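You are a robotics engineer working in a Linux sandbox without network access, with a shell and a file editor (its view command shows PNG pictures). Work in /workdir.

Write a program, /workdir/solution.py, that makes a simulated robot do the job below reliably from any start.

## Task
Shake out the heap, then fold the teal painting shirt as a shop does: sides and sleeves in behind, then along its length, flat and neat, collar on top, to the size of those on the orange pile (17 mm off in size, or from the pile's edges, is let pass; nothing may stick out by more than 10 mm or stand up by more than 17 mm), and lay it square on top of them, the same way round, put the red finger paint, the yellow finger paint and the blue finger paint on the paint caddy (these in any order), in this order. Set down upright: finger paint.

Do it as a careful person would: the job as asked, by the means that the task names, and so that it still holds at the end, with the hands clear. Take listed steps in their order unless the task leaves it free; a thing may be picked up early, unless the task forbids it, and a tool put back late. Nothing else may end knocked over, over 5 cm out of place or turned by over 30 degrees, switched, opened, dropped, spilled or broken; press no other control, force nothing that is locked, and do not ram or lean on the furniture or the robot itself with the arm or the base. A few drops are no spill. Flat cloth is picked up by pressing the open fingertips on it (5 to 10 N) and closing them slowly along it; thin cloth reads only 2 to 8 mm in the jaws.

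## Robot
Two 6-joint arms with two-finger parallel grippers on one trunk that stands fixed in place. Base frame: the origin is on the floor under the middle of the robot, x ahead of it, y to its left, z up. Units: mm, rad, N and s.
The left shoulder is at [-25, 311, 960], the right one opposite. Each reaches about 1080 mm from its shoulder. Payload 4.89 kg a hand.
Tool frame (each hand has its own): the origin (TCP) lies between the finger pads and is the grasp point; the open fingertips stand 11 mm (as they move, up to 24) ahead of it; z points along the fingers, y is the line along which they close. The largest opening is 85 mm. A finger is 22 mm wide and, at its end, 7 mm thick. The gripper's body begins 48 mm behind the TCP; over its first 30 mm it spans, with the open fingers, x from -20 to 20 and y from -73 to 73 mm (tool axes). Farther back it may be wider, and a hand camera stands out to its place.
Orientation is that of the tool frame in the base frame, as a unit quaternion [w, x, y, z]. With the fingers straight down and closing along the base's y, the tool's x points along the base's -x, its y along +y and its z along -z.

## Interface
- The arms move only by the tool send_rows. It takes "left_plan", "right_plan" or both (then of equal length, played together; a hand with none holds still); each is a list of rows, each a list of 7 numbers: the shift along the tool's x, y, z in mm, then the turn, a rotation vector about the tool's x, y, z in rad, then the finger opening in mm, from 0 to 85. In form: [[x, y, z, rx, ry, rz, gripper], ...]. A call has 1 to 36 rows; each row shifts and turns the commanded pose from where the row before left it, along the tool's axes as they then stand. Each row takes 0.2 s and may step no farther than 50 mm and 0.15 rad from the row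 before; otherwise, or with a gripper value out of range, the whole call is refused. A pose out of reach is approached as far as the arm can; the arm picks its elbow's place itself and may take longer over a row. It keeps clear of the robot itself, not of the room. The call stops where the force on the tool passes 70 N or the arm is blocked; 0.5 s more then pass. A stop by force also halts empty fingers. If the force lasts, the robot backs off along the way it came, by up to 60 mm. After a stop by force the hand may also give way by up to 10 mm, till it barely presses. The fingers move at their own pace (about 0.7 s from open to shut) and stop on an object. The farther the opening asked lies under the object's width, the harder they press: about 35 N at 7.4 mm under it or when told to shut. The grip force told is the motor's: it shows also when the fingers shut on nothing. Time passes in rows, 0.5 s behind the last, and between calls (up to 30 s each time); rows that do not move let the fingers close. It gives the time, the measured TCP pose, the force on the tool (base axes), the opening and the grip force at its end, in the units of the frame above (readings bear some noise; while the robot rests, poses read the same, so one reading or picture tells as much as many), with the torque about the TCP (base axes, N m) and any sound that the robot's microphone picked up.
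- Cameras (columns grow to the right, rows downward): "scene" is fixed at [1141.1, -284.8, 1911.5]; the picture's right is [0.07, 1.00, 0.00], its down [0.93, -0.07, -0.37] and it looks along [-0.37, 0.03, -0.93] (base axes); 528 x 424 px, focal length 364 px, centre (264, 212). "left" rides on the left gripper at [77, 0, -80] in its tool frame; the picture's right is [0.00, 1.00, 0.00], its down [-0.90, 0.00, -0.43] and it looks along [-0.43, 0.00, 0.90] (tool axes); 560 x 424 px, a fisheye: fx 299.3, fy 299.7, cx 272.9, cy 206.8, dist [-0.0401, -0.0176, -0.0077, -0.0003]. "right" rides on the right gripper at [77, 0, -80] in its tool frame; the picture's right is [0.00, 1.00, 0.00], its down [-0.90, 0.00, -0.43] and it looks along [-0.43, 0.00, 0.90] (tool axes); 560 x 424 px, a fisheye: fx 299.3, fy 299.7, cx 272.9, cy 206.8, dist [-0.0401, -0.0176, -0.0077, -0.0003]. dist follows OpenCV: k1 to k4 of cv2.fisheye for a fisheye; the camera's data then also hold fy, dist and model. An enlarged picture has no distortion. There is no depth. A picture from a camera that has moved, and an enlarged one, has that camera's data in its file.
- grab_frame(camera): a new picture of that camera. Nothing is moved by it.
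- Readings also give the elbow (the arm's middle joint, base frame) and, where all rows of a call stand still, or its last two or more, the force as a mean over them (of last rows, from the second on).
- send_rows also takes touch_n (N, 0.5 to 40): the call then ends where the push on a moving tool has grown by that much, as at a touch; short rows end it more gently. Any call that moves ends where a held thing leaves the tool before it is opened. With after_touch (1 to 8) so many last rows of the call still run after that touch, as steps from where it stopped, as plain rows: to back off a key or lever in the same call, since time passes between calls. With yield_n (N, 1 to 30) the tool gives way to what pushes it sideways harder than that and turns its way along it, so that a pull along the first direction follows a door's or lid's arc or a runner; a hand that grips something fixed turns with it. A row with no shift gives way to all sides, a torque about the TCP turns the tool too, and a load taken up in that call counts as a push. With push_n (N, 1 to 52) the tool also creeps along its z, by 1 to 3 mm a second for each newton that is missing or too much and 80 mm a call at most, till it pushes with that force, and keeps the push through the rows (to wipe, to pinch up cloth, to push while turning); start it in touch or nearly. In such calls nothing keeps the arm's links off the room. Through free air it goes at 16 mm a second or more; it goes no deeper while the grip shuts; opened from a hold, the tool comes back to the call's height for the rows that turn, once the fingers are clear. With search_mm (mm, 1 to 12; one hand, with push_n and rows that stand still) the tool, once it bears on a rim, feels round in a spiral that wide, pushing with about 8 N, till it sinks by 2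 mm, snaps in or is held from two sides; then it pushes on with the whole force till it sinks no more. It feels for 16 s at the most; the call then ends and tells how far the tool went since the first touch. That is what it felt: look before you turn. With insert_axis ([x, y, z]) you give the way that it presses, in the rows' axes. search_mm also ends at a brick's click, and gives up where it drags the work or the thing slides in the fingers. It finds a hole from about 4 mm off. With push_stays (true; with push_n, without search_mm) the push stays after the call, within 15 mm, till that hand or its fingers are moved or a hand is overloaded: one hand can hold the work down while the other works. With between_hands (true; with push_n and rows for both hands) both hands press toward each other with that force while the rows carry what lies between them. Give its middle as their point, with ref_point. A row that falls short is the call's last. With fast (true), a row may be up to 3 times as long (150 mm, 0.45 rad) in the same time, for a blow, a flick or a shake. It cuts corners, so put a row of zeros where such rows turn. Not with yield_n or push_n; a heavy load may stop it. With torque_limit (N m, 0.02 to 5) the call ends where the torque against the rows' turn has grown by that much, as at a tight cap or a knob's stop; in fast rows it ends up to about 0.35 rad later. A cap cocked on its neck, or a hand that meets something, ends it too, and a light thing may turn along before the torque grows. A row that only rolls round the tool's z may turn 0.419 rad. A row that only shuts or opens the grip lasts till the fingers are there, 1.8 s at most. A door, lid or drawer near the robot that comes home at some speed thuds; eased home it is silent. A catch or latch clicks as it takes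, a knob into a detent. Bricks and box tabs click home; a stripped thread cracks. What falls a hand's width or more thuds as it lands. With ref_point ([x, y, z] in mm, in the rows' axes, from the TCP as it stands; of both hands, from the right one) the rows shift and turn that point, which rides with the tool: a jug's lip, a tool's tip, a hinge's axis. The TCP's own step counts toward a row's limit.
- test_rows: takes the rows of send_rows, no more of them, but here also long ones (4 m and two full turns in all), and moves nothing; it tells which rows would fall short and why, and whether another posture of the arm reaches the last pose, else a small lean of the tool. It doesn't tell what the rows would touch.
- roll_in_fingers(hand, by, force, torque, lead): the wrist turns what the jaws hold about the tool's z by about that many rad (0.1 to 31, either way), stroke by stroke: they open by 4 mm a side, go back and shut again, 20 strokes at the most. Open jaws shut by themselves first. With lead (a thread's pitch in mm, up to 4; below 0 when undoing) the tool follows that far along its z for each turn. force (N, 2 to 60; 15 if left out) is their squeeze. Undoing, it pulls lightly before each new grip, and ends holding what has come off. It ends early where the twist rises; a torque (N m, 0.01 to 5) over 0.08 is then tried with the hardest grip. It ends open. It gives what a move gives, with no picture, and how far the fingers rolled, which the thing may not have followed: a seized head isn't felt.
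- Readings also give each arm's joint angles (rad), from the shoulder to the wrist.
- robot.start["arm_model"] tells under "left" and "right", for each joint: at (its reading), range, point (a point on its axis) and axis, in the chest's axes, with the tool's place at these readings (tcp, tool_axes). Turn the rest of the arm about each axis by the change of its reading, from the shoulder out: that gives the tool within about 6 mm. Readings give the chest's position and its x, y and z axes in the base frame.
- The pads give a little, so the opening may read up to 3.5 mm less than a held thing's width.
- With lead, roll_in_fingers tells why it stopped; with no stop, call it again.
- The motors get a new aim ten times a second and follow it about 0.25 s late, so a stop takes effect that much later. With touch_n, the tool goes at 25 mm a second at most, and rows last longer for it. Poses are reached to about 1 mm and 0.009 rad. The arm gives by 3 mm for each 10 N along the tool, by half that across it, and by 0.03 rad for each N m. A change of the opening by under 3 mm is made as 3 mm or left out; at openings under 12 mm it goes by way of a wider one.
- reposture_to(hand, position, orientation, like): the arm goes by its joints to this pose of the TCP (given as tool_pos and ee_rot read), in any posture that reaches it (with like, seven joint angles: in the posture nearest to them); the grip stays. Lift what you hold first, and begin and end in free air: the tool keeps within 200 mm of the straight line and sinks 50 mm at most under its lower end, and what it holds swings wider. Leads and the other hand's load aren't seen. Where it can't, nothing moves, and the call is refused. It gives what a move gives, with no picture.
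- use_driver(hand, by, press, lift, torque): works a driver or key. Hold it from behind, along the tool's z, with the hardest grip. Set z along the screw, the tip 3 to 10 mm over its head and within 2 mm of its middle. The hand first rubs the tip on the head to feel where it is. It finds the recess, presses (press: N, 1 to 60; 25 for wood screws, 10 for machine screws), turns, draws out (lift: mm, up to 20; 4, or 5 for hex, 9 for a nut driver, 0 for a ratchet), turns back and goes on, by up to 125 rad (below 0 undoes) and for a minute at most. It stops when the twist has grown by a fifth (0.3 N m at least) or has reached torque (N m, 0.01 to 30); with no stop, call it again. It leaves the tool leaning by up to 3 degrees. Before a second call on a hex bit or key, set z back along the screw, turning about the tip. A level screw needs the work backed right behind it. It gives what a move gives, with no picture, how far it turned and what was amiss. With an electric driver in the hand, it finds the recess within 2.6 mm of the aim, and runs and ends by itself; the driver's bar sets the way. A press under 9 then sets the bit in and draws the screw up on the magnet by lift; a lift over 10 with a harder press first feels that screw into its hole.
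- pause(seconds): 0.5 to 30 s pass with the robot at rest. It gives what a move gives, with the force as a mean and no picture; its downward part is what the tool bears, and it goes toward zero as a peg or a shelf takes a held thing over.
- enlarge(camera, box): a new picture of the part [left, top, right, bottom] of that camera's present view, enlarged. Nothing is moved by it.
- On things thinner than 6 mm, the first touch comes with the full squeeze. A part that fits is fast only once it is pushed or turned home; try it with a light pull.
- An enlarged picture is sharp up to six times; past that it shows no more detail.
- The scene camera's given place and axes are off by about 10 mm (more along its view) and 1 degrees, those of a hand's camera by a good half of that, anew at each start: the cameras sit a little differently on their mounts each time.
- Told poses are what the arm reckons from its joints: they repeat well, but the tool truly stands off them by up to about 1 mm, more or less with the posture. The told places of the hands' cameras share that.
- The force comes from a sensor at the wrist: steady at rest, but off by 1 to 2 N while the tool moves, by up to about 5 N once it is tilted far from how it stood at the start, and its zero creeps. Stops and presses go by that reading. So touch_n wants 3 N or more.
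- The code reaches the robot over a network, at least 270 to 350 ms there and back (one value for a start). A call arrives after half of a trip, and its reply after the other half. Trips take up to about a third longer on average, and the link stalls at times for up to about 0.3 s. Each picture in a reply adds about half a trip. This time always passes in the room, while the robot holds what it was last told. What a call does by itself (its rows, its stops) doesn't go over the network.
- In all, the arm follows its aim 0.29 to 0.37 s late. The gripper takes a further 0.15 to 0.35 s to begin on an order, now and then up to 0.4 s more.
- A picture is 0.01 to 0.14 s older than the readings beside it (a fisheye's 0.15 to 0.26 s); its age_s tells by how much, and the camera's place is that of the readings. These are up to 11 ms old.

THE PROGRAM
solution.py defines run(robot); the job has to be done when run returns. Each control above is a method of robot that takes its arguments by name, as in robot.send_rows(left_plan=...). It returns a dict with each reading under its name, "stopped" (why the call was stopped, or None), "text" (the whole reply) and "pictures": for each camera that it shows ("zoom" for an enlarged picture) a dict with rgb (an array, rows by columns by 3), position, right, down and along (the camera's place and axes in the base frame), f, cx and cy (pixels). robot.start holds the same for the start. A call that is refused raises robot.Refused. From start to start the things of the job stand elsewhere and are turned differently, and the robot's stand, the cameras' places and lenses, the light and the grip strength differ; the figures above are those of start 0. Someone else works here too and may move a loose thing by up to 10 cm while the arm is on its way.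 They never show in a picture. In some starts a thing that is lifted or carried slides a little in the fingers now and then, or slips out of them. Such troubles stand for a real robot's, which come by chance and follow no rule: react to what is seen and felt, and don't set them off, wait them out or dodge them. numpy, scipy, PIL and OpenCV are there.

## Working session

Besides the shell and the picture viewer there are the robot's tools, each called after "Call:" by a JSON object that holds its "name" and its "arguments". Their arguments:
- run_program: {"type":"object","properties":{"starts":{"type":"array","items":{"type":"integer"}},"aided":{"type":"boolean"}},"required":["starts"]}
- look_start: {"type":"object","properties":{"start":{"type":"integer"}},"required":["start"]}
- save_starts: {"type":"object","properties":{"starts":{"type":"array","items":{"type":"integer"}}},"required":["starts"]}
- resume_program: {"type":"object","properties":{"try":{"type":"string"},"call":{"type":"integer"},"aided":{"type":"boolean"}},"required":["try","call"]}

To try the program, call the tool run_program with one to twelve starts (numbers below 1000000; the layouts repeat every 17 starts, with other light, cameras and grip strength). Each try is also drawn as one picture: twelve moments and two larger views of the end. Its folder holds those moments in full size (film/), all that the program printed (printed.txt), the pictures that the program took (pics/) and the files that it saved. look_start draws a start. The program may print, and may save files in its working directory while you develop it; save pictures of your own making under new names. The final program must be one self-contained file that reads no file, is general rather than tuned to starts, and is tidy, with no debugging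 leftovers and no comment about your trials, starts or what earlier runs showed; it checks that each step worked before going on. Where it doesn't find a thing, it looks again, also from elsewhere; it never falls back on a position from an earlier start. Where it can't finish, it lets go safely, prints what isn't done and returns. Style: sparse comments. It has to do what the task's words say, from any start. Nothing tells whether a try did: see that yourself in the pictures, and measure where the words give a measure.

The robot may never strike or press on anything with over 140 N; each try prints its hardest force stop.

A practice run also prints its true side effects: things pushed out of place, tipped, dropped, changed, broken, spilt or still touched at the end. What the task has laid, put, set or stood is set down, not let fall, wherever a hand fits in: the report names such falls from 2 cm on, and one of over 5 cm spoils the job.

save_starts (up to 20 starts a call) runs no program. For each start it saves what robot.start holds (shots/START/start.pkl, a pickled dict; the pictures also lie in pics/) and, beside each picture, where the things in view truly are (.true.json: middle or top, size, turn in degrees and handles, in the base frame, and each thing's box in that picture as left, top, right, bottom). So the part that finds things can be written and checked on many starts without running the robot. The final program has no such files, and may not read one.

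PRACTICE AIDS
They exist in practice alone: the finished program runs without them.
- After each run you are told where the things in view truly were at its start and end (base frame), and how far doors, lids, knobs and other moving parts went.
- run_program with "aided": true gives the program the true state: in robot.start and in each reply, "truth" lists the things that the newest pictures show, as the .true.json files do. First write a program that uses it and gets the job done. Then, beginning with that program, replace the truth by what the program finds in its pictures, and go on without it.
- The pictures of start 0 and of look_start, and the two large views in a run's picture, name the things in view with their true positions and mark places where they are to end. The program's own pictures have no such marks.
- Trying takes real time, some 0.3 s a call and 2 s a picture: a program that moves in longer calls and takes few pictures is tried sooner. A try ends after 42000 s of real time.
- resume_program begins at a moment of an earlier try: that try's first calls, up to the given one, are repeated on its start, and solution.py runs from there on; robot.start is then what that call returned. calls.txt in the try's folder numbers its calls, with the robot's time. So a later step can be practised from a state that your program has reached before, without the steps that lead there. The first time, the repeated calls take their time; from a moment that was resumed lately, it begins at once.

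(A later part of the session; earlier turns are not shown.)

```bash
cd /workdir; cat src/a_geom.py src/c_rig.py src/d_table.py
```

```text
import cv2
import numpy as np
from scipy import ndimage
from scipy.optimize import least_squares, minimize
from scipy.signal import find_peaks
from scipy.spatial import cKDTree
from scipy.spatial.transform import Rotation
from scipy.stats import theilslopes

rad = np.radians
UP = np.array([0.0, 0.0, 1.0])
DOWN = np.diag([-1.0, 1.0, -1.0])
HANDS = ("left", "right")
SIDE = {"left": 1, "right": -1}


class Trouble(Exception):
    """A step did not work and cannot be made good."""


# ---------------------------------------------------------------- geometry

def unit(v):
    v = np.asarray(v, float)
    return v / (np.linalg.norm(v) + 1e-12)


def turn(vector):
    return Rotation.from_rotvec(vector).as_matrix()


def turn_of(R):
    return Rotation.from_matrix(R).as_rotvec()


def rz(angle):
    return turn([0, 0, angle])


def heading(angle):
    return np.array([np.cos(angle), np.sin(angle), 0.0])


def azimuth(v):
    return np.arctan2(v[1], v[0])


def wrap(angle):
    return (angle + np.pi) % (2 * np.pi) - np.pi


def at(p, z):
    return np.array([p[0], p[1], z], float)


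def ease(u):
    return u * u * (3 - 2 * u)


def blend(R0, R1, u):
    return R0 @ turn(u * turn_of(R0.T @ R1))


def aim(az, tilt=0.0, roll=0.0):
    """Fingers leaning from straight down toward az; with no roll they close across az."""
    return rz(az) @ turn([0, -tilt, 0]) @ DOWN @ rz(roll)


def frame(along, closing):
    z = unit(along)
    y = unit(closing - z * np.dot(closing, z))
    return np.column_stack([np.cross(y, z), y, z])


def outward(hand, p):
    """Azimuth of the arm's plane when its wrist is over p."""
    w = np.asarray(p[:2], float) - [60, 420 * SIDE[hand]]
    return azimuth(w) + SIDE[hand] * np.arcsin(min(1.0, 134 / np.linalg.norm(w)))


def joints(hand, p, R):
    """Joint angles for a tool pose, and the reach in mm that is then left."""
    M = np.diag([1.0, SIDE[hand], 1.0])
    z, x = M @ R[:, 2], M @ R[:, 0]
    w = M @ np.asarray(p, float) - 242 * z - [60, 420, 960]
    q1 = -azimuth(w) - np.arcsin(min(1.0, 134 / np.hypot(w[0], w[1])))
    d, n = heading(-q1), heading(-q1 - np.pi / 2)
    q5 = np.arccos(np.clip(z @ n, -0.9999, 0.9999))
    u = z - np.cos(q5) * n
    phi = np.arctan2(-u @ d, -u[2])
    axis = np.cos(phi) * d - np.sin(phi) * UP
    w = w - 100 * axis
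    length = np.hypot(w @ d, w[2])
    q3 = np.arccos(np.clip((length ** 2 - 425 ** 2 - 392 ** 2) / (2 * 425 * 392), -1, 1))
    q2 = np.arctan2(w @ d, w[2]) - np.arctan2(392 * np.sin(q3), 425 + 392 * np.cos(q3))
    q4 = (q2 + q3 - phi + 1.3) % (2 * np.pi) - 1.3
    q6 = np.arctan2(x @ np.cross(z, axis), -x @ axis)
    return np.array([q1, q2, 0.0, q3, q4, q5, q6]), 817 - length


def spare(hand, p, R):
    """How comfortably a pose is reached, in mm; below zero it is not."""
    q, left = joints(hand, p, R)
    return min(left, 300 * (3.02 - abs(q[6])), 300 * (np.sin(q[5]) - 0.25), 300 * (2.6 - q[3]), 300 * (4.7 - q[4]))


def bones(hand, p, R):
    """Points along the upper arm, and along the rest of the arm."""
    q, mirror = joints(hand, p, R)[0], np.array([1.0, SIDE[hand], 1.0])
    d, n, shoulder = heading(-q[0]), heading(-q[0] - np.pi / 2), np.array([60.0, 420, 960])
    elbow = shoulder + 425 * (np.sin(q[1]) * d + np.cos(q[1]) * UP)
    wrist = elbow + 392 * (np.sin(q[1] + q[3]) * d + np.cos(q[1] + q[3]) * UP)
    chain = [mirror * v for v in (elbow + 11 * n, wrist + 11 * n, wrist + 134 * n)] + [p - 242 * R[:, 2], p - 65 * R[:, 2]]
    return (mirror * np.linspace(shoulder + 138 * n, elbow + 138 * n, 12),
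            np.concatenate([np.linspace(a, b, 10) for a, b in zip(chain, chain[1:])]))


def elbow_room(left, right):
    """How far the arms stay from stopping each other, in mm."""
    return min(np.linalg.norm(a[:, None] - b[None], axis=-1).min() - (135 if i and j else 175)
               for i, a in enumerate(bones("left", *left)) for j, b in enumerate(bones("right", *right)))


def fingertips(opening):
    """How far the fingertips stand ahead of the TCP."""
    return np.sqrt(57 ** 2 - (opening / 2 - 6.3) ** 2) - 33


def touching(P, R, z, opening=20):
    """The TCP that puts the lowest edge of the fingers on P, at height z."""
    return at(P, z) - R @ [-10.7 * np.clip(8 * R[2, 0], -1, 1), 0, fingertips(opening)]


def viewing(target, R, distance, ray=(-0.14, 0.0, 0.99)):
    """The TCP from which the hand's camera has the target along a ray."""
    return target - distance * (R @ ray) - R @ [77, 0, -80]


# ---------------------------------------------------------------- motion

class Path:
    """The rows of one hand, as poses in the base frame."""

    def __init__(self, hand, p, R, grip):
        self.hand, self.start, self.p, self.R, self.grip, self.rows = hand, p, p, R, grip, []

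    def add(self, p, R, grip=None):
        self.p, self.R = np.asarray(p, float), R
        self.grip = self.grip if grip is None else float(grip)
        self.rows.append((self.p, self.R, self.grip))
        return self

    def to(self, p=None, R=None, grip=None, step=45.0, rows=1, smooth=False):
        p0, R0 = self.p, self.R
        p, R = p0 if p is None else np.asarray(p, float), R0 if R is None else R
        roll = 0.0
        if step:
            # A large roll goes the way that the wrist's range allows.
            roll = joints(self.hand, p0, R0)[0][6] - joints(self.hand, p, R)[0][6]
            roll = SIDE[self.hand] * roll if abs(roll) > 2.5 else 0.0
            R = R @ rz(-roll)
            need = max(np.linalg.norm(p - p0) / step, np.linalg.norm(turn_of(R0.T @ R) + roll * UP) / 0.14)
            rows = max(rows, int(np.ceil(need * (1.5 if smooth else 1.0))))
        for u in np.arange(1, rows + 1) / rows:
            u = ease(u) if smooth else u
            self.add(p0 + (p - p0) * u, blend(R0, R, u) @ rz(roll * u), grip)
        return self

    def by(self, shift, **options):
        return self.to(self.p + shift, **options)

    def wait(self, rows):
        for _ in range(rows):
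            self.add(self.p, self.R)
        return self

    def jaws(self, grip, rows=3, shift=(0, 0, 0.2)):
        """Works the fingers evenly; the small shift keeps the rows at their usual pace."""
        p0, g0 = self.p, self.grip
        for u in np.arange(1, rows + 1) / rows:
            self.add(p0 + u * np.asarray(shift), self.R, g0 + (grip - g0) * u)
        return self


def calmed(path, rows):
    """The path averaged over the rows of one swing, which leaves hanging cloth still."""
    places = np.array([path.start] * (rows - 1) + [row[0] for row in path.rows] + [path.p] * (rows - 1))
    path.wait(rows - 1)
    path.rows = [(places[i:i + rows].mean(0), R, grip) for i, (_, R, grip) in enumerate(path.rows)]
    return path


class Rig:
    """The robot, with the poses that it was last told and the cameras' corrections."""

    def __init__(self, robot):
        self.robot, self.reading = robot, robot.start
        self.mounts = {name: np.zeros(6) for name in ("scene",) + HANDS}
        self.told = {hand: self.measured(hand) for hand in HANDS}
        self.grip = {hand: min(85.0, self.opening(hand)) for hand in HANDS}

    def measured(self, hand):
        w, x, y, z = self.reading[hand + "_ee_rot"]
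        return np.array(self.reading[hand + "_tool_pos"], float), Rotation.from_quat([x, y, z, w]).as_matrix()

    def opening(self, hand):
        return self.reading[hand + "_opening"]

    def force(self, hand):
        return np.array(self.reading[hand + "_force"], float)

    def call(self, name, **arguments):
        reply = getattr(self.robot, name)(**arguments)
        if "left_tool_pos" in reply:
            self.reading = reply
        return reply

    def path(self, hand):
        return Path(hand, *self.told[hand], self.grip[hand])

    def paths(self):
        return [self.path(hand) for hand in HANDS]

    def go(self, *paths, **options):
        if not self.play(*paths, **options):
            raise Trouble("an arm was stopped")

    def play(self, *paths, **options):
        """Runs the paths together; tells whether they ran to their end."""
        count = max(len(path.rows) for path in paths)
        limit = 3 if options.get("fast") else 1
        wanted, paths = paths, [self.path(path.hand) for path in paths]
        for rows in zip(*(path.wait(count - len(path.rows)).rows for path in wanted)):
            parts = max(max(np.linalg.norm(p - path.p) / 49, np.linalg.norm(turn_of(path.R.T @ R)) / 0.147)
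                        for path, (p, R, _) in zip(paths, rows))
            for path, row in zip(paths, rows):
                path.to(*row, rows=max(1, int(np.ceil(parts / limit))), step=None)
        for first in range(0, len(paths[0].rows), 36):
            plans = {}
            for path in paths:
                p, R = self.told[path.hand]
                plans[path.hand + "_plan"] = plan = []
                for q, S, grip in path.rows[first:first + 36]:
                    plan.append([float(v) for v in (*(R.T @ (q - p)), *turn_of(R.T @ S), grip)])
                    p, R = q, S
            stopped = self.call("send_rows", **plans, **options)["stopped"]
            whole = not stopped
            for path in paths:
                p, R, self.grip[path.hand] = path.rows[first:first + 36][-1]
                now = self.measured(path.hand)
                give = 0.45 * np.linalg.norm(self.force(path.hand))
                miss = max(np.linalg.norm(now[0] - p), 200 * np.linalg.norm(turn_of(now[1].T @ R))) - give
                self.told[path.hand] = now if stopped or miss > 3 else (p, R)
                whole = whole and miss < 15
            if not whole:
                return False
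        return True

    def picture(self, camera):
        return Picture(self.call("grab_frame", camera=camera)["pictures"][camera], camera, self.mounts)

    def close_up(self, overview, points):
        """An enlarged scene picture that takes in the points."""
        uv = overview.pixels(points)
        size = overview.rgb.shape[1::-1]
        low, high = np.clip(uv.min(0), 0, size), np.clip(uv.max(0), 0, size)
        reply = self.call("enlarge", camera="scene", box=[int(v) for v in (*low, *high)])
        return Picture(reply["pictures"]["zoom"], "scene", self.mounts)


class Table:
    """What is known of the table: its near edge and the orange pile."""

    def __init__(self, rig):
        self.rig, self.overview = rig, rig.picture("scene")
        self.edge = self.pile = self.facing = self.rim = self.right = None

    def look(self, centre, half, z=TABLE + 4, step=1.0):
        grid = Map(centre, half, z, step)
        corners = grid.points[::grid.shape[0] - 1, ::grid.shape[1] - 1].reshape(-1, 3)
        return self.rig.close_up(self.overview, corners), grid

    def survey(self):
        """Views the table with all cameras, makes them agree, and finds the edge and the pile."""
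        rig = self.rig
        orange = find_orange(self.overview)
        if orange is None:
            rig.go(*(path.to([330, 400 * SIDE[path.hand], 1100], DOWN) for path in rig.paths()))
            orange = find_orange(rig.picture("scene"))
        if orange is None:
            raise Trouble("the orange pile was not found")
        pile, right = orange.mean(0), orange[:, 1].min()
        edge = find_edge(self.overview, [right - 380, right - 40])
        targets = {"left": at(pile, TABLE) + [-110, 130, 0], "right": np.array([edge + 200, right - 230, TABLE])}
        pictures = [self.look(targets["right"], 330)[0], self.look(targets["left"] + [60, 30, 0], 260)[0]]
        for off, tilt, roll, distance in ((0, 25, 80, 330), (0, 10, 0, 430), (35, 20, -60, 330)):
            paths = []
            for hand, target in targets.items():
                R = aim(outward(hand, target) - SIDE[hand] * rad(off), rad(tilt), -SIDE[hand] * rad(roll))
                paths.append(rig.path(hand).to(viewing(target, R, distance + 40 * (hand == "left")), R, 85).wait(2))
            rig.go(*paths)
            pictures += [rig.picture(hand) for hand in HANDS]
        calibrate(pictures, rig.mounts, Map([880, right - 60], [340, 620], TABLE, 2.0))
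        self.edge, self.right, self.pile = find_edge(pictures[0], [right - 380, right - 40]), right, pile
        self.clear_view()
        if not (self.find_pile() or self.find_pile()):
            raise Trouble("the orange pile was not found")

    def find_pile(self):
        """Looks where the pile was; tells whether its print was seen."""
        picture, grid = self.look(self.pile, 240, PILE_TOP)
        parts = blobs(opened(is_orange(picture.sample(grid.points)), 4), 8000)
        found = parts and find_print(picture, grid, parts[0])
        if found:
            self.pile, self.facing = found
            self.rim = picture.on_plane(picture.pixels(outline(hull(parts[0]), grid)), PILE_TOP - 12)
            self.right = self.rim[:, 1].min()
        return bool(found)

    def floor(self, points):
        """The height of what lies under the points."""
        gap = (np.abs((points - self.pile) @ rz(self.facing))[:, :2] - FOLDED / 2).max(1)
        z = TABLE + (PILE_TOP + 8 - TABLE) * np.clip((52 - gap) / 30, 0, 1)
        return np.where(points[:, 0] > self.edge - 10, z, 0.0)

    def clear_view(self, paths=None):
        left, right = paths or self.rig.paths()
        left.to([self.edge - 100, self.right + 130, 960], aim(rad(-60)))
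        right.to([self.edge - 70, self.right - 480, 960], aim(rad(100)))
        self.rig.go(left, right)
```

```bash
cd /workdir; cat src/b_cam.py src/d_find.py src/d_pots.py
```

```text
# ---------------------------------------------------------------- pictures

class Picture:
    """A picture whose camera pose is read through the mount corrections found so far."""

    def __init__(self, data, camera, mounts):
        self.data, self.camera, self.mounts = data, camera, mounts
        self.rgb = np.ascontiguousarray(data["rgb"])
        self.fisheye = data.get("model") == "fisheye"
        self.focal = np.array([data["f"], data.get("fy", data["f"])])
        self.centre = np.array([data["cx"], data["cy"]]) - 0.5
        axes = np.column_stack([data["right"], data["down"], data["along"]])
        self.axes = Rotation.from_matrix(axes).as_matrix()

    def pose(self):
        fix = self.mounts[self.camera]
        return np.asarray(self.data["position"]) + self.axes @ fix[:3], self.axes @ turn(fix[3:])

    def _bend(self, t):
        return t * (1 + sum(k * t ** (2 * i + 2) for i, k in enumerate(self.data["dist"])))

    def pixels(self, points):
        origin, axes = self.pose()
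        c = (np.asarray(points, float) - origin) @ axes
        if self.fisheye:
            r = np.hypot(c[..., 0], c[..., 1]) + 1e-9
            t = np.arctan2(r, c[..., 2])
            scale = np.where(t < 1.15, self._bend(t), 9.0) / r
        else:
            scale = 1 / np.maximum(c[..., 2], 1e-3)
        return self.centre + self.focal * c[..., :2] * scale[..., None]

    def rays(self, pixels):
        v = (np.asarray(pixels, float) - self.centre) / self.focal
        if self.fisheye:
            r = np.linalg.norm(v, axis=-1) + 1e-9
            grid = np.linspace(0, 1.3, 400)
            v = v * (np.tan(np.interp(r, self._bend(grid), grid)) / r)[..., None]
        d = np.concatenate([v, np.ones_like(v[..., :1])], -1) @ self.pose()[1].T
        return d / np.linalg.norm(d, axis=-1, keepdims=True)

    def on_plane(self, pixels, z):
        origin, d = self.pose()[0], self.rays(pixels)
        return origin + d * ((z - origin[2]) / d[..., 2])[..., None]

    def sample(self, points, image=None):
        uv = self.pixels(points).astype(np.float32)
        return cv2.remap(self.rgb if image is None else image, uv[..., 0], uv[..., 1], cv2.INTER_LINEAR)


class Map:
    """A level grid: rows run along the base's x, columns along its y."""

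    def __init__(self, centre, half, z, step=1.0):
        half = np.broadcast_to(half, 2)
        self.origin, self.z, self.step = np.asarray(centre[:2], float) - half, z, step
        self.shape = tuple(int(2 * h / step) for h in half)
        self.points = self.place(np.moveaxis(np.indices(self.shape), 0, -1))

    def place(self, cells):
        xy = self.origin + np.asarray(cells, float) * self.step
        return np.concatenate([xy, np.full_like(xy[..., :1], self.z)], -1)

    def cell(self, points):
        return (np.asarray(points, float)[..., :2] - self.origin) / self.step

    def read(self, image, points):
        cells = np.moveaxis(self.cell(points), -1, 0)
        return ndimage.map_coordinates(image.astype(np.float32), cells, order=1, mode="nearest")


def hsv(rgb):
    h, s, v = np.moveaxis(cv2.cvtColor(rgb.astype(np.float32) / 255, cv2.COLOR_RGB2HSV), -1, 0)
    return h, s, v


def is_wood(rgb):
    h, s, v = hsv(rgb)
    return (h > 15) & (h < 58) & (s > 0.08) & (s < 0.66) & (v > 0.25)


def disc(radius):
    return cv2.getStructuringElement(cv2.MORPH_ELLIPSE, (2 * int(radius) + 1,) * 2)


def opened(mask, radius):
    return cv2.morphologyEx(mask.astype(np.uint8), cv2.MORPH_OPEN, disc(radius)) > 0


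def closed(mask, radius):
    return cv2.morphologyEx(mask.astype(np.uint8), cv2.MORPH_CLOSE, disc(radius)) > 0


def blobs(mask, least=1):
    """The connected parts of a mask, the largest first."""
    labels, count = ndimage.label(mask)
    sizes = np.bincount(labels.ravel(), minlength=count + 1)[1:]
    return [labels == i + 1 for i in np.argsort(-sizes) if sizes[i] >= least]


# ---------------------------------------------------------------- calibration on the table's grain

def grain(picture, grid):
    rgb = picture.sample(grid.points)
    origin = picture.pose()[0]
    steep = np.linalg.norm(grid.points - origin, axis=-1) < 1.75 * (origin[2] - grid.z)
    good = cv2.erode((is_wood(rgb) & steep).astype(np.uint8), disc(3))
    tone = np.log(rgb[..., 1:].astype(np.float32).sum(-1) + 20)

    def smooth(sigma):
        weight = good.astype(np.float32)
        return cv2.GaussianBlur(tone * weight, (0, 0), sigma) / (cv2.GaussianBlur(weight, (0, 0), sigma) + 1e-4)

    fine = (smooth(0.8) - smooth(3.0)) * good
    # The grain runs mostly one way; weighting the changes along it pins down both directions.
    return fine + 2.5 * cv2.Sobel(cv2.GaussianBlur(fine, (0, 0), 1.0), -1, 1, 0, ksize=1) * good, good


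def match_grain(a, b, grid, reach, half=20):
    """Places in a, where they show in b, and how sharply that is known."""
    (ta, ga), (tb, gb) = a, b
    found, pad = [], half + reach
    both = cv2.blur((ga & gb).astype(np.float32), (2 * half, 2 * half))
    for i in range(pad, grid.shape[0] - pad, half + 4):
        for j in range(pad, grid.shape[1] - pad, half + 4):
            if both[i, j] < 0.85:
                continue
            score = cv2.matchTemplate(tb[i - pad:i + pad, j - pad:j + pad],
                                      ta[i - half:i + half, j - half:j + half], cv2.TM_CCOEFF_NORMED)
            r, c = np.unravel_index(np.argmax(score), score.shape)
            if score[r, c] < 0.6 or not (0 < r < 2 * reach and 0 < c < 2 * reach):
                continue
            s = score[r - 1:r + 2, c - 1:c + 2].astype(float)
            cross = (s[0, 2] + s[2, 0] - s[0, 0] - s[2, 2]) / 4
            curve = np.array([[2 * s[1, 1] - s[0, 1] - s[2, 1], cross], [cross, 2 * s[1, 1] - s[1, 0] - s[1, 2]]])
            if np.linalg.eigvalsh(curve)[0] < 0.01:
                continue
            shift = np.linalg.solve(curve, [(s[2, 1] - s[0, 1]) / 2, (s[1, 2] - s[1, 0]) / 2])
            found.append((grid.place([i, j]), grid.place([i + r - reach, j + c - reach] + shift),
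                          np.linalg.cholesky(curve / 0.15).T))
    return found


def calibrate(pictures, mounts, grid):
    """Corrects the mounts so that all pictures agree on the table top; gives the matches per camera."""
    names = list(mounts)
    prior = np.concatenate([[9, 9, 14, .014, .014, .014] if n == "scene" else [4, 4, 5, .008, .008, .008]
                            for n in names])
    for reach, loose in ((22, 3.0), (8, 1.0), (3, 0.6)):
        grains = [grain(p, grid) for p in pictures]
        pairs = []
        for i, a in enumerate(pictures):
            for j, b in enumerate(pictures[:i]):
                if a.camera == b.camera == "scene":
                    continue
                found = match_grain(grains[i], grains[j], grid, reach)
                if len(found) >= 3:
                    pa, pb, weight = map(np.array, zip(*found))
                    pairs.append((a, a.pixels(pa), b, b.pixels(pb), weight))

        def residuals(x):
            mounts.update(zip(names, (x * prior).reshape(-1, 6)))
            gaps = [np.einsum("nij,nj->ni", w, (a.on_plane(ua, grid.z) - b.on_plane(ub, grid.z))[:, :2]).ravel()
                    for a, ua, b, ub, w in pairs]
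            return np.concatenate(gaps + [0.4 * loose * x])

        start = np.concatenate([mounts[n] for n in names]) / prior
        fit = least_squares(residuals, start, loss="cauchy" if reach < 20 else "soft_l1", f_scale=loose, max_nfev=30)
        residuals(fit.x)
    return {n: sum(len(ua) for a, ua, b, _, _ in pairs if n in (a.camera, b.camera)) for n in names}


# ---------------------------------------------------------------- finding things

TABLE = 740.0
PILE_TOP = TABLE + 34
FOLDED = np.array([229.0, 189.0])
PRINT_DOTS = {175: (-82, -28), 335: (-90, 12), 0: (-66, 39), 48: (-38, 30), 125: (-28, 0), 222: (-39, -31)}


def hue_gap(h, hue):
    return np.abs((h - hue + 180) % 360 - 180)


def middle(mask):
    return np.argwhere(mask).mean(0)


def hull(mask):
    filled = np.zeros(mask.shape, np.uint8)
    cv2.fillConvexPoly(filled, cv2.convexHull(np.argwhere(mask)[:, ::-1].astype(np.int32)), 1)
    return filled > 0


def is_teal(rgb):
    h, s, v = hsv(rgb)
    return (hue_gap(h, 172) < 23) & (s > 0.3) & (v > 0.05)


def is_orange(rgb):
    h, s, v = hsv(rgb)
    return (hue_gap(h, 22) < 16) & (s > 0.62) & (v > 0.15)


def is_pale(rgb):
    _, s, v = hsv(rgb)
    return (s < 0.3) & (v > 0.25)


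def shirt_mask(picture, grid):
    """The teal shirt with its print, or None."""
    rgb = picture.sample(grid.points)
    parts = blobs(opened(is_teal(rgb), 2 / grid.step), 3000 / grid.step ** 2)
    if not parts:
        return None
    inner = hull(parts[0]) & ~is_wood(rgb) & ~is_orange(rgb) | hull(parts[0]) & is_pale(rgb)
    return ndimage.binary_fill_holes(blobs(parts[0] | opened(inner & (hsv(rgb)[2] > 0.5), 5 / grid.step))[0])


def find_edge(picture, y):
    """The x of the table's near edge, over the stretch of y given."""
    grid = Map([640, np.mean(y)], [160, np.ptp(y) / 2], TABLE, 1.0)
    rgb = np.median(picture.sample(grid.points).astype(float), axis=1)
    tone = ndimage.gaussian_filter1d(rgb[:, 0] + rgb[:, 1] - rgb[:, 2], 2.5, order=1)
    return grid.origin[0] + np.argmax(tone[5:-5]) + 5


def find_orange(picture):
    grid = Map([880, 0], [260, 560], PILE_TOP - 8, 3.0)
    rgb = picture.sample(grid.points)
    for part in blobs(opened(is_orange(rgb), 2), 1500):
        if (hull(part) & is_pale(rgb)).sum() > 200:
            return grid.place(np.argwhere(hull(part)))
    return None


def find_print(picture, grid, shirt):
    """The middle and heading of the folded shirt that a mask covers, by its print, or None."""
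    rgb = picture.sample(grid.points)
    for part in blobs(opened(is_pale(rgb) & hull(shirt), 2), 3000):
        oval = hull(part)
        white = np.median(rgb[part], axis=0)
        h, s, _ = hsv(np.clip(rgb * (220 / white), 0, 255))
        seen, model = [], []
        for dot in blobs(opened(oval & (s > 0.3), 4), 150):
            tone = np.degrees(np.angle(np.exp(1j * rad(h[dot])).mean()))
            hue = min(PRINT_DOTS, key=lambda k: hue_gap(tone, k))
            if dot.sum() < 800 and hue_gap(tone, hue) < 20:
                seen.append(complex(*grid.place(middle(dot))[:2]))
                model.append(complex(*PRINT_DOTS[hue]))
        if len(seen) >= 4:
            seen, model = np.array(seen), np.array(model)
            angle = np.angle(np.sum((seen - seen.mean()) * np.conj(model - model.mean())))
            shifts = seen - model * np.exp(1j * angle)
            if np.abs(shifts - shifts.mean()).max() < 9:
                return np.array([shifts.mean().real, shifts.mean().imag, grid.z]), angle
    return None


def outline(mask, grid):
    line = max(cv2.findContours(mask.astype(np.uint8), cv2.RETR_EXTERNAL, cv2.CHAIN_APPROX_NONE)[0], key=len)
    return grid.place(line[:, 0, ::-1])


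def footprint(pictures, grid):
    """Where all pictures show the shirt; what is raised off the table drops out."""
    mask, seen = np.ones(grid.shape, bool), np.zeros(grid.shape, bool)
    for picture in pictures:
        rgb = picture.sample(grid.points)
        teal = closed(is_teal(rgb), 3)
        mask &= teal | (rgb.max(-1) < 25)
        seen |= teal
    parts = blobs(opened(mask & seen, 2), 3000)
    return ndimage.binary_fill_holes(parts[0]) if parts else None


def low_ends(picture, centre):
    """Rays to the low ends of the shirt that hangs about centre, and the shirt's mask."""
    origin = picture.pose()[0]
    across = np.cross(unit(at(centre - origin, 0)), UP)
    sheet = centre + np.arange(-130, 170)[:, None, None] * UP + np.arange(-170, 171)[:, None] * across
    r, g, b = np.moveaxis(cv2.GaussianBlur(picture.sample(sheet).astype(np.float32), (0, 0), 1.5), -1, 0)
    parts = blobs(opened((g - r > 0.28 * g) & (np.abs(b - 0.92 * g) < 0.25 * g + 3) | (r + g + b < 20), 4), 2500)
    parts = [part for part in parts if part[-1].any()]
    if not parts:
        return [], None
    low = ndimage.gaussian_filter1d(np.where(parts[0].any(0), parts[0].argmax(0), len(sheet)).astype(float), 1.5)
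    ends = find_peaks(-low, prominence=7, distance=18)[0]
    rays = []
    for end in ends[low[ends] < low.min() + 65]:
        near = np.arange(max(0, end - 14), min(len(low), end + 15))
        rays.append(unit(sheet[int(low[end]), int(near[low[near] < low[end] + 5].mean())] - origin))
    return rays, picture.pixels(sheet[parts[0]][::5])


def hanging_ends(pictures, centre):
    """The two places that best explain the low ends in all pictures, or None."""
    views = [(picture, *low_ends(picture, centre)) for picture in pictures]
    rays = [(picture.pose()[0], ray) for picture, found, _ in views for ray in found]
    origins, rays = (np.reshape([item[i] for item in rays], (-1, 3)) for i in (0, 1))
    points = (origins[:, None] + np.arange(170, 430, 4)[:, None] * rays[:, None]).reshape(-1, 3)
    if not len(points):
        return None
    miss = np.minimum(np.linalg.norm(np.cross(points[:, None] - origins, rays), axis=-1), 25) ** 2
    outside = sum(np.minimum(cKDTree(mask).query(picture.pixels(points))[0], 25) ** 2
                  for picture, _, mask in views if mask is not None)
    cost = np.minimum(miss[:, None], miss[None]).sum(-1) + outside + outside[:, None]
    gap = points[:, None] - points
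    cost += 0.01 * (np.linalg.norm(gap[..., :2], axis=-1) - 75) ** 2 + 1e4 * (np.linalg.norm(gap, axis=-1) < 35)
    return points[list(np.unravel_index(np.argmin(cost), cost.shape))]


def side_of(mask, grid, p, u, first, last):
    """The mask's edge to the left of the line through p along u, between two distances: a point and a direction."""
    v, along = np.cross(UP, u), np.arange(first, last, 4.0)
    inside = grid.read(mask, p + along[:, None, None] * u + np.arange(-260.0, 260)[:, None] * v) > 0.5
    along, aside = along[inside.any(1)], 259.5 - inside[inside.any(1), ::-1].argmax(1)
    if len(along) < 5:
        raise Trouble("the shirt does not lie as it should")
    slope = theilslopes(aside, along)[0]
    return p + np.median(aside - slope * along) * v, unit(u + slope * v)


def crossing(mask, grid, p, u):
    """Where the line through p along u enters and leaves the mask."""
    line = p + np.arange(-450.0, 450)[:, None] * u
    inside = np.flatnonzero(grid.read(mask, line) > 0.5)
    if not len(inside):
        raise Trouble("the shirt does not lie as it should")
    return line[inside[0]], line[inside[-1]]


POT_RADIUS, POT_HEIGHT = 21.0, 52.0
PAINT_HUES = {"red": (358, 18), "yellow": (52, 11.5), "blue": (222, 20)}
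CADDY, CADDY_FLOOR, CADDY_RIM = np.array([130.0, 125.0]), TABLE + 11, TABLE + 36


def pot_skin():
    """Points on the painted parts of a pot, about its middle, and their normals times their areas."""
    skin = []
    for e in map(heading, rad(np.arange(0, 360, 10))):
        skin += [(20.5 * e + z * UP, 3 * 3.6 * e) for z in (-24.5, -21.5, -18.5, 9.5, 12.5, 15.5, 18.5, 21.5, 24.5)]
        skin += [(r * e + 26 * end * UP, 3 * 0.175 * r * end * UP) for r in np.arange(1.5, 21, 3) for end in (1, -1)]
    return [np.array(part) for part in zip(*skin)]


def upright_to(axis):
    """The least turn that takes the vertical to an axis."""
    return turn(np.arccos(np.clip(axis[2], -1, 1)) * heading(azimuth(axis) + np.pi / 2))


def paint(picture, colour):
    """How much each pixel looks like the paint; yellow is judged against the wood, which it is close to."""
    wood = np.median(picture.rgb[is_wood(picture.rgb)], axis=0)
    gains = np.array([1.0, 0.83, 0.57]) * wood[0] / wood if colour == "yellow" else 1.0
    h, s, v = hsv(cv2.GaussianBlur(picture.rgb * gains, (0, 0), 0.8))
    hue, width = PAINT_HUES[colour]
    return (np.clip((width - hue_gap(h, hue)) / 3 + 0.5, 0, 1) * np.clip((s - 0.2) / 0.15, 0, 1) * (v > 0.1)).astype(np.float32)


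def inside(caddy, p, margin=0.0):
    return bool((np.abs((p - caddy[0]) @ rz(caddy[1]))[:2] < CADDY / 2 - margin).all())


def find_pot(picture, colour, grid, caddy):
    """The middle and the axis, toward the lid, of a pot within the grid, or None."""
    painted, origin = paint(picture, colour), picture.pose()[0]
    points, areas = pot_skin()

    def agreement(centres, axis):
        Q = upright_to(axis)
        normals = areas @ Q.T
        facing = np.maximum(0, normals @ unit(origin - centres.mean(0)))
        # Paint in the shade often doesn't show, so missing it costs little there.
        lit = np.clip(normals[:, 2] / np.linalg.norm(normals, axis=1), 0.15, 1)
        seen = picture.sample(centres[:, None] + points @ Q.T, painted)
        return (seen - lit * (1 - seen)) @ facing / (np.pi * POT_RADIUS ** 2)

    def resting(p, axis):
        return at(p, floor + POT_HEIGHT / 2 * abs(axis[2]) + POT_RADIUS * np.hypot(*axis[:2]))

    def refined(p, axis):
        def placed(x):
            leaning = unit(axis + upright_to(axis) @ [x[2], x[3], 0] / 40)
            leaning = leaning if axis[2] else unit(at(leaning, 0))
            return resting(p[:2] + x[:2], leaning), leaning

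        fit = minimize(lambda x: 0.002 * np.hypot(x[2], x[3]) * abs(axis[2]) - agreement(placed(x)[0][None], placed(x)[1])[0],
                       np.zeros(4), method="Nelder-Mead", options=dict(initial_simplex=4 * np.eye(5, 4), xatol=0.2, fatol=0.002))
        return -fit.fun, *placed(fit.x)

    cover = picture.sample(grid.points, painted)
    cover = ndimage.uniform_filter(cover, int(40 / grid.step)) - ndimage.uniform_filter(cover, int(90 / grid.step))
    seen = grid.place(np.unravel_index(np.argmax(cover), cover.shape))
    ring = at(seen, TABLE) + [[36 * heading(az) for az in rad(np.arange(0, 360, 10))]]
    floor = CADDY_FLOOR if inside(caddy, seen) else TABLE + 6 * (is_pale(picture.sample(ring)).mean() > 0.4)
    trials = []
    for axis in [UP] + [heading(az) for az in rad(np.arange(0, 360, 20))]:
        centres = Map(seen, 40, resting(seen, axis)[2], 4.0).points.reshape(-1, 3)
        scores = agreement(centres, axis)
        trials.append((scores.max() + axis[2], centres[scores.argmax()], axis))
    score, centre, axis = max((refined(p, axis) for _, p, axis in sorted(trials, key=lambda t: -t[0])[:3]),
                              key=lambda fit: fit[0] + 0.2 * fit[2][2])
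    return (centre, axis) if score > 0.4 else None


def rim_scores(picture, places, az, step):
    """How well a caddy fits at each place: its rim is light, and a dark wall shows on the camera's side of it."""
    tone = np.log(picture.sample(places).astype(np.float32)[..., :2].sum(-1) + 30)
    view = (picture.pose()[0] - places) @ rz(az)
    score = 0.0
    for axis in (0, 1):
        ridge = -ndimage.gaussian_filter1d(tone, 2.2 / step, axis, order=2) / step ** 2
        wall = np.clip(view[..., axis] / view[..., 2] / 0.2, -1, 1)
        drop = tone - np.where(wall > 0, np.roll(tone, -round(5 / step), axis), np.roll(tone, round(5 / step), axis))
        line = np.tanh(ridge / 0.025) + np.abs(wall) * np.tanh(drop / 0.4)
        line = np.sqrt(np.maximum(0.01, ndimage.uniform_filter1d(line, int(106 / step), 1 - axis)))
        score += sum(np.roll(line, round(side * (CADDY[axis] / 2 - 2.5) / step), axis) for side in (1, -1)) / 4
    return score


def find_caddy(pictures, near, half):
    """The middle and heading of the caddy, or None."""
    headings = rad(np.arange(0, 180, 3))
    for step, reach in ((1.5, half), (1.0, 6)):
        grid, rim, fits = Map([0, 0], reach + 75, 0.0, step), int(72 / step), []
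        for az in headings:
            places = at(near, CADDY_RIM) + grid.points @ rz(az).T
            score = np.mean([rim_scores(picture, places, az, step) for picture in pictures], axis=0)[rim:-rim, rim:-rim]
            fits.append((score.max(), places[rim:-rim, rim:-rim].reshape(-1, 3)[score.argmax()], az))
        score, near, az = max(fits, key=lambda fit: fit[0])
        headings = az + rad(np.arange(-3, 4))
    return (near, az) if score > 0.8 else None
```

```bash
cd /workdir; ls; ls runs 2>/dev/null | tail -5; cat dev/an.py; cat dev/dry.py
```

```text
dev
old
pics
runs
shots
solution.py
src
start0
026_start164
026_start166
026_start169
027_start166
028_start166
"""an.py run[,run] [starts|-] [scale]: strip, packet and height map of each try, with numbers."""
exec(open('/workdir/dev/hm.py').read().split('ims = []')[0].split('"""', 2)[2]); import re
sel = sys.argv[2].split(',') if len(sys.argv) > 2 and sys.argv[2] != '-' else None; ims = []
def pts(T): return np.array(T['own_corners'] + [T['neck']])
for r in [r for n in sys.argv[1].split(',') for r in runs(int(n))]:
    s = r.split('start')[1]
    if sel and s not in sel: continue
    try: E = load(r)
    except Exception: print(s, 'no pics'); continue
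    L = open(f'/workdir/runs/{r}/log.txt').read(); tiles = []; line = s + ' ' + ' '.join(re.findall(r'VAR (.*)', L))
    fs = [e for e in E if e['tag'] == 'fold_onto_pile' and e['zoom']]
    if fs:
        e = fs[0]; T = teal(e); C = pts(T); g = Map(C[4] + [0, -200, 0], [220, 300], 746); m = shirt_mask(pic(e), g)
        try:
            X = [crossing(m, g, at(C[4] + [0, -d, 0], 746), heading(0)) for d in (50, 200, 350)]
            line += f" | w {[round(x[1][0] - x[0][0]) for x in X]} h0h1t2t3n {(C[:, 0] - X[0][0][0]).round().astype(int).tolist()} top {T['top_z']:.0f}"
        except Trouble: pass
        g = Map([0, 0], [245, 115], 0, 1.6); tiles.append(pic(e).sample(g.points @ rz(np.pi / 2).T + at(C[4] + [0, -195, 0], 746))[::-1, ::-1])
    es = [e for e in E if e['tag'] == 'end' and e['zoom']]
    if es:
        e = es[-1]; T = teal(e); P = [t for x in E for t in (x['truth'] or []) if 'folded' in t['name'] and t['centre'][2] > 765][-1]
        c = at(P['centre'], 796); Rz = rz(rad(P['yaw'] + 90)); g = Map([0, 0], [153, 135], 0, 1.0); rgb = pic(e).sample(g.points @ Rz.T + c)
        t0 = blobs(opened(is_teal(rgb), 2))[0]; m = ndimage.binary_fill_holes(blobs(opened(t0 | is_pale(rgb) & (hsv(rgb)[2] > .6) & hull(t0), 2))[0]); O = outline(m, g)
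        W = []
        for x in (-85, -10, 65):
            try: a, b = crossing(m, g, np.array([x, 0, 0.]), heading(np.pi / 2)); W.append(f'{b[1]:.0f}/{a[1]:.0f}')
            except Trouble: W.append('-')
        C = (pts(T) - c) @ Rz
        line += f" | x {O[:,0].min():.0f}..{O[:,0].max():.0f} {np.ptp(O[:,0]):.0f}x{np.ptp(O[:,1]):.0f} {' '.join(W)} tips {C[2,1]-C[3,1]:.0f} n {C[4,1]:.0f} top {T['top_z']:.0f}"
        im = Image.fromarray(rgb[::-1, ::-1].copy()); ImageDraw.Draw(im).rectangle([*px(g, np.array([114.5, 94.5])), *px(g, np.array([-114.5, -94.5]))], outline='yellow'); tiles.append(np.array(im))
        ps = [pic(e) for e in E if e['tag'] == 'packet3d' and e['cam'] != 'scene']
        if len(ps) > 1:
            Z, q = heights(ps, g.points @ Rz.T + at(c, 0), np.arange(770, 845, 1.0)); ok = (q > 0.3) & cv2.erode(m.astype(np.uint8), disc(8)).astype(bool)
            line += f" med {np.median(Z[ok]):.0f}"; col = cv2.applyColorMap(np.clip((Z - 780) * 255 / 50, 0, 255).astype(np.uint8), cv2.COLORMAP_TURBO)[..., ::-1] * ((q > 0.2) & m)[..., None]
            tiles.append(cv2.resize(col[::-1, ::-1].astype(np.uint8), None, fx=0.5, fy=0.5)); tiles[-1] = np.pad(tiles[-1], ((0, 306 - tiles[-1].shape[0]), (0, 0), (0, 0)))
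    print(line.replace(', ', ','), *re.findall(r'TROUBLE.*', L))
    if tiles: ims.append(label(np.concatenate(tiles, 1), s))
mont(ims, min(3, len(ims)), '/workdir/pics/st.png', float(sys.argv[3]) if len(sys.argv) > 3 else 1.0)
"""Dry run of solution.py against a fake robot that follows the rows, with made-up shirt masks."""
import sys, pickle, json, os, numpy as np
from scipy.spatial.transform import Rotation as Ro
src = open('/workdir/solution.py').read()
class Fake:
    class Refused(Exception): pass
    def __init__(f, s):
        f.start = pickle.load(open(f'/workdir/shots/{s}/start.pkl', 'rb')); f.st = dict(f.start); f.t = 0; f.st.pop('pictures')
        f.things = json.load(open(f'/workdir/shots/{s}/pics/000_scene.true.json'))['things']; f.st['stopped'] = None
    def send_rows(f, fast=False, touch_n=None, **k):
        for h in ('left', 'right'):
            if h + '_plan' not in k: continue
            w, x, y, z = f.st[h + '_ee_rot']; R = Ro.from_quat([x, y, z, w]); p = np.array(f.st[h + '_tool_pos']); rows = k[h + '_plan']; assert len(rows) <= 36
            for i, r in enumerate(rows):
                if np.linalg.norm(r[:3]) > 50 * (3 if fast else 1) or np.linalg.norm(r[3:6]) > .15 * (3 if fast else 1): print('TOO LONG', h, i, np.round(r, 2), 't', f.t)
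                p = p + R.apply(r[:3]); R = R * Ro.from_rotvec(r[3:6])
            x, y, z, w = R.as_quat(); f.st[h + '_ee_rot'] = [w, x, y, z]; f.st[h + '_tool_pos'] = list(p); f.st[h + '_opening'] = 41 if rows[-1][6] == 37 else max(5.4, rows[-1][6]); f.st[h + '_force'] = [0, 0, 9 * (p[2] < 770)]
        f.t += .2 * len(rows) + 1.2; f.st['time'] = round(f.t, 1); return dict(f.st)
    def grab_frame(f, camera): return dict(f.st, pictures={camera: f.start['pictures'][camera]})
    def enlarge(f, camera, box): return dict(f.st, pictures={'zoom': f.start['pictures'][camera]})
    def pause(f, seconds): return dict(f.st)
os.makedirs('/tmp/dry', exist_ok=True); os.chdir('/tmp/dry')
for s in (range(17) if sys.argv[1] == 'all' else map(int, sys.argv[1].split(','))):
    open('log.txt', 'w').close(); g = {}; exec(src, g); F = Fake(s); g['F'] = F; g['LAYOUT'] = s; exec(open('/workdir/dev/hook.py').read(), g); g['run'](F)
    print('#', s, 't', round(F.t), ''.join('\n' + l[:170].rstrip() for l in open('log.txt') if len(sys.argv) > 2 or any(w in l for w in ('SPARE', 'SHORT', 'TROUBLE', 'GRASP', 'ahead'))))
```

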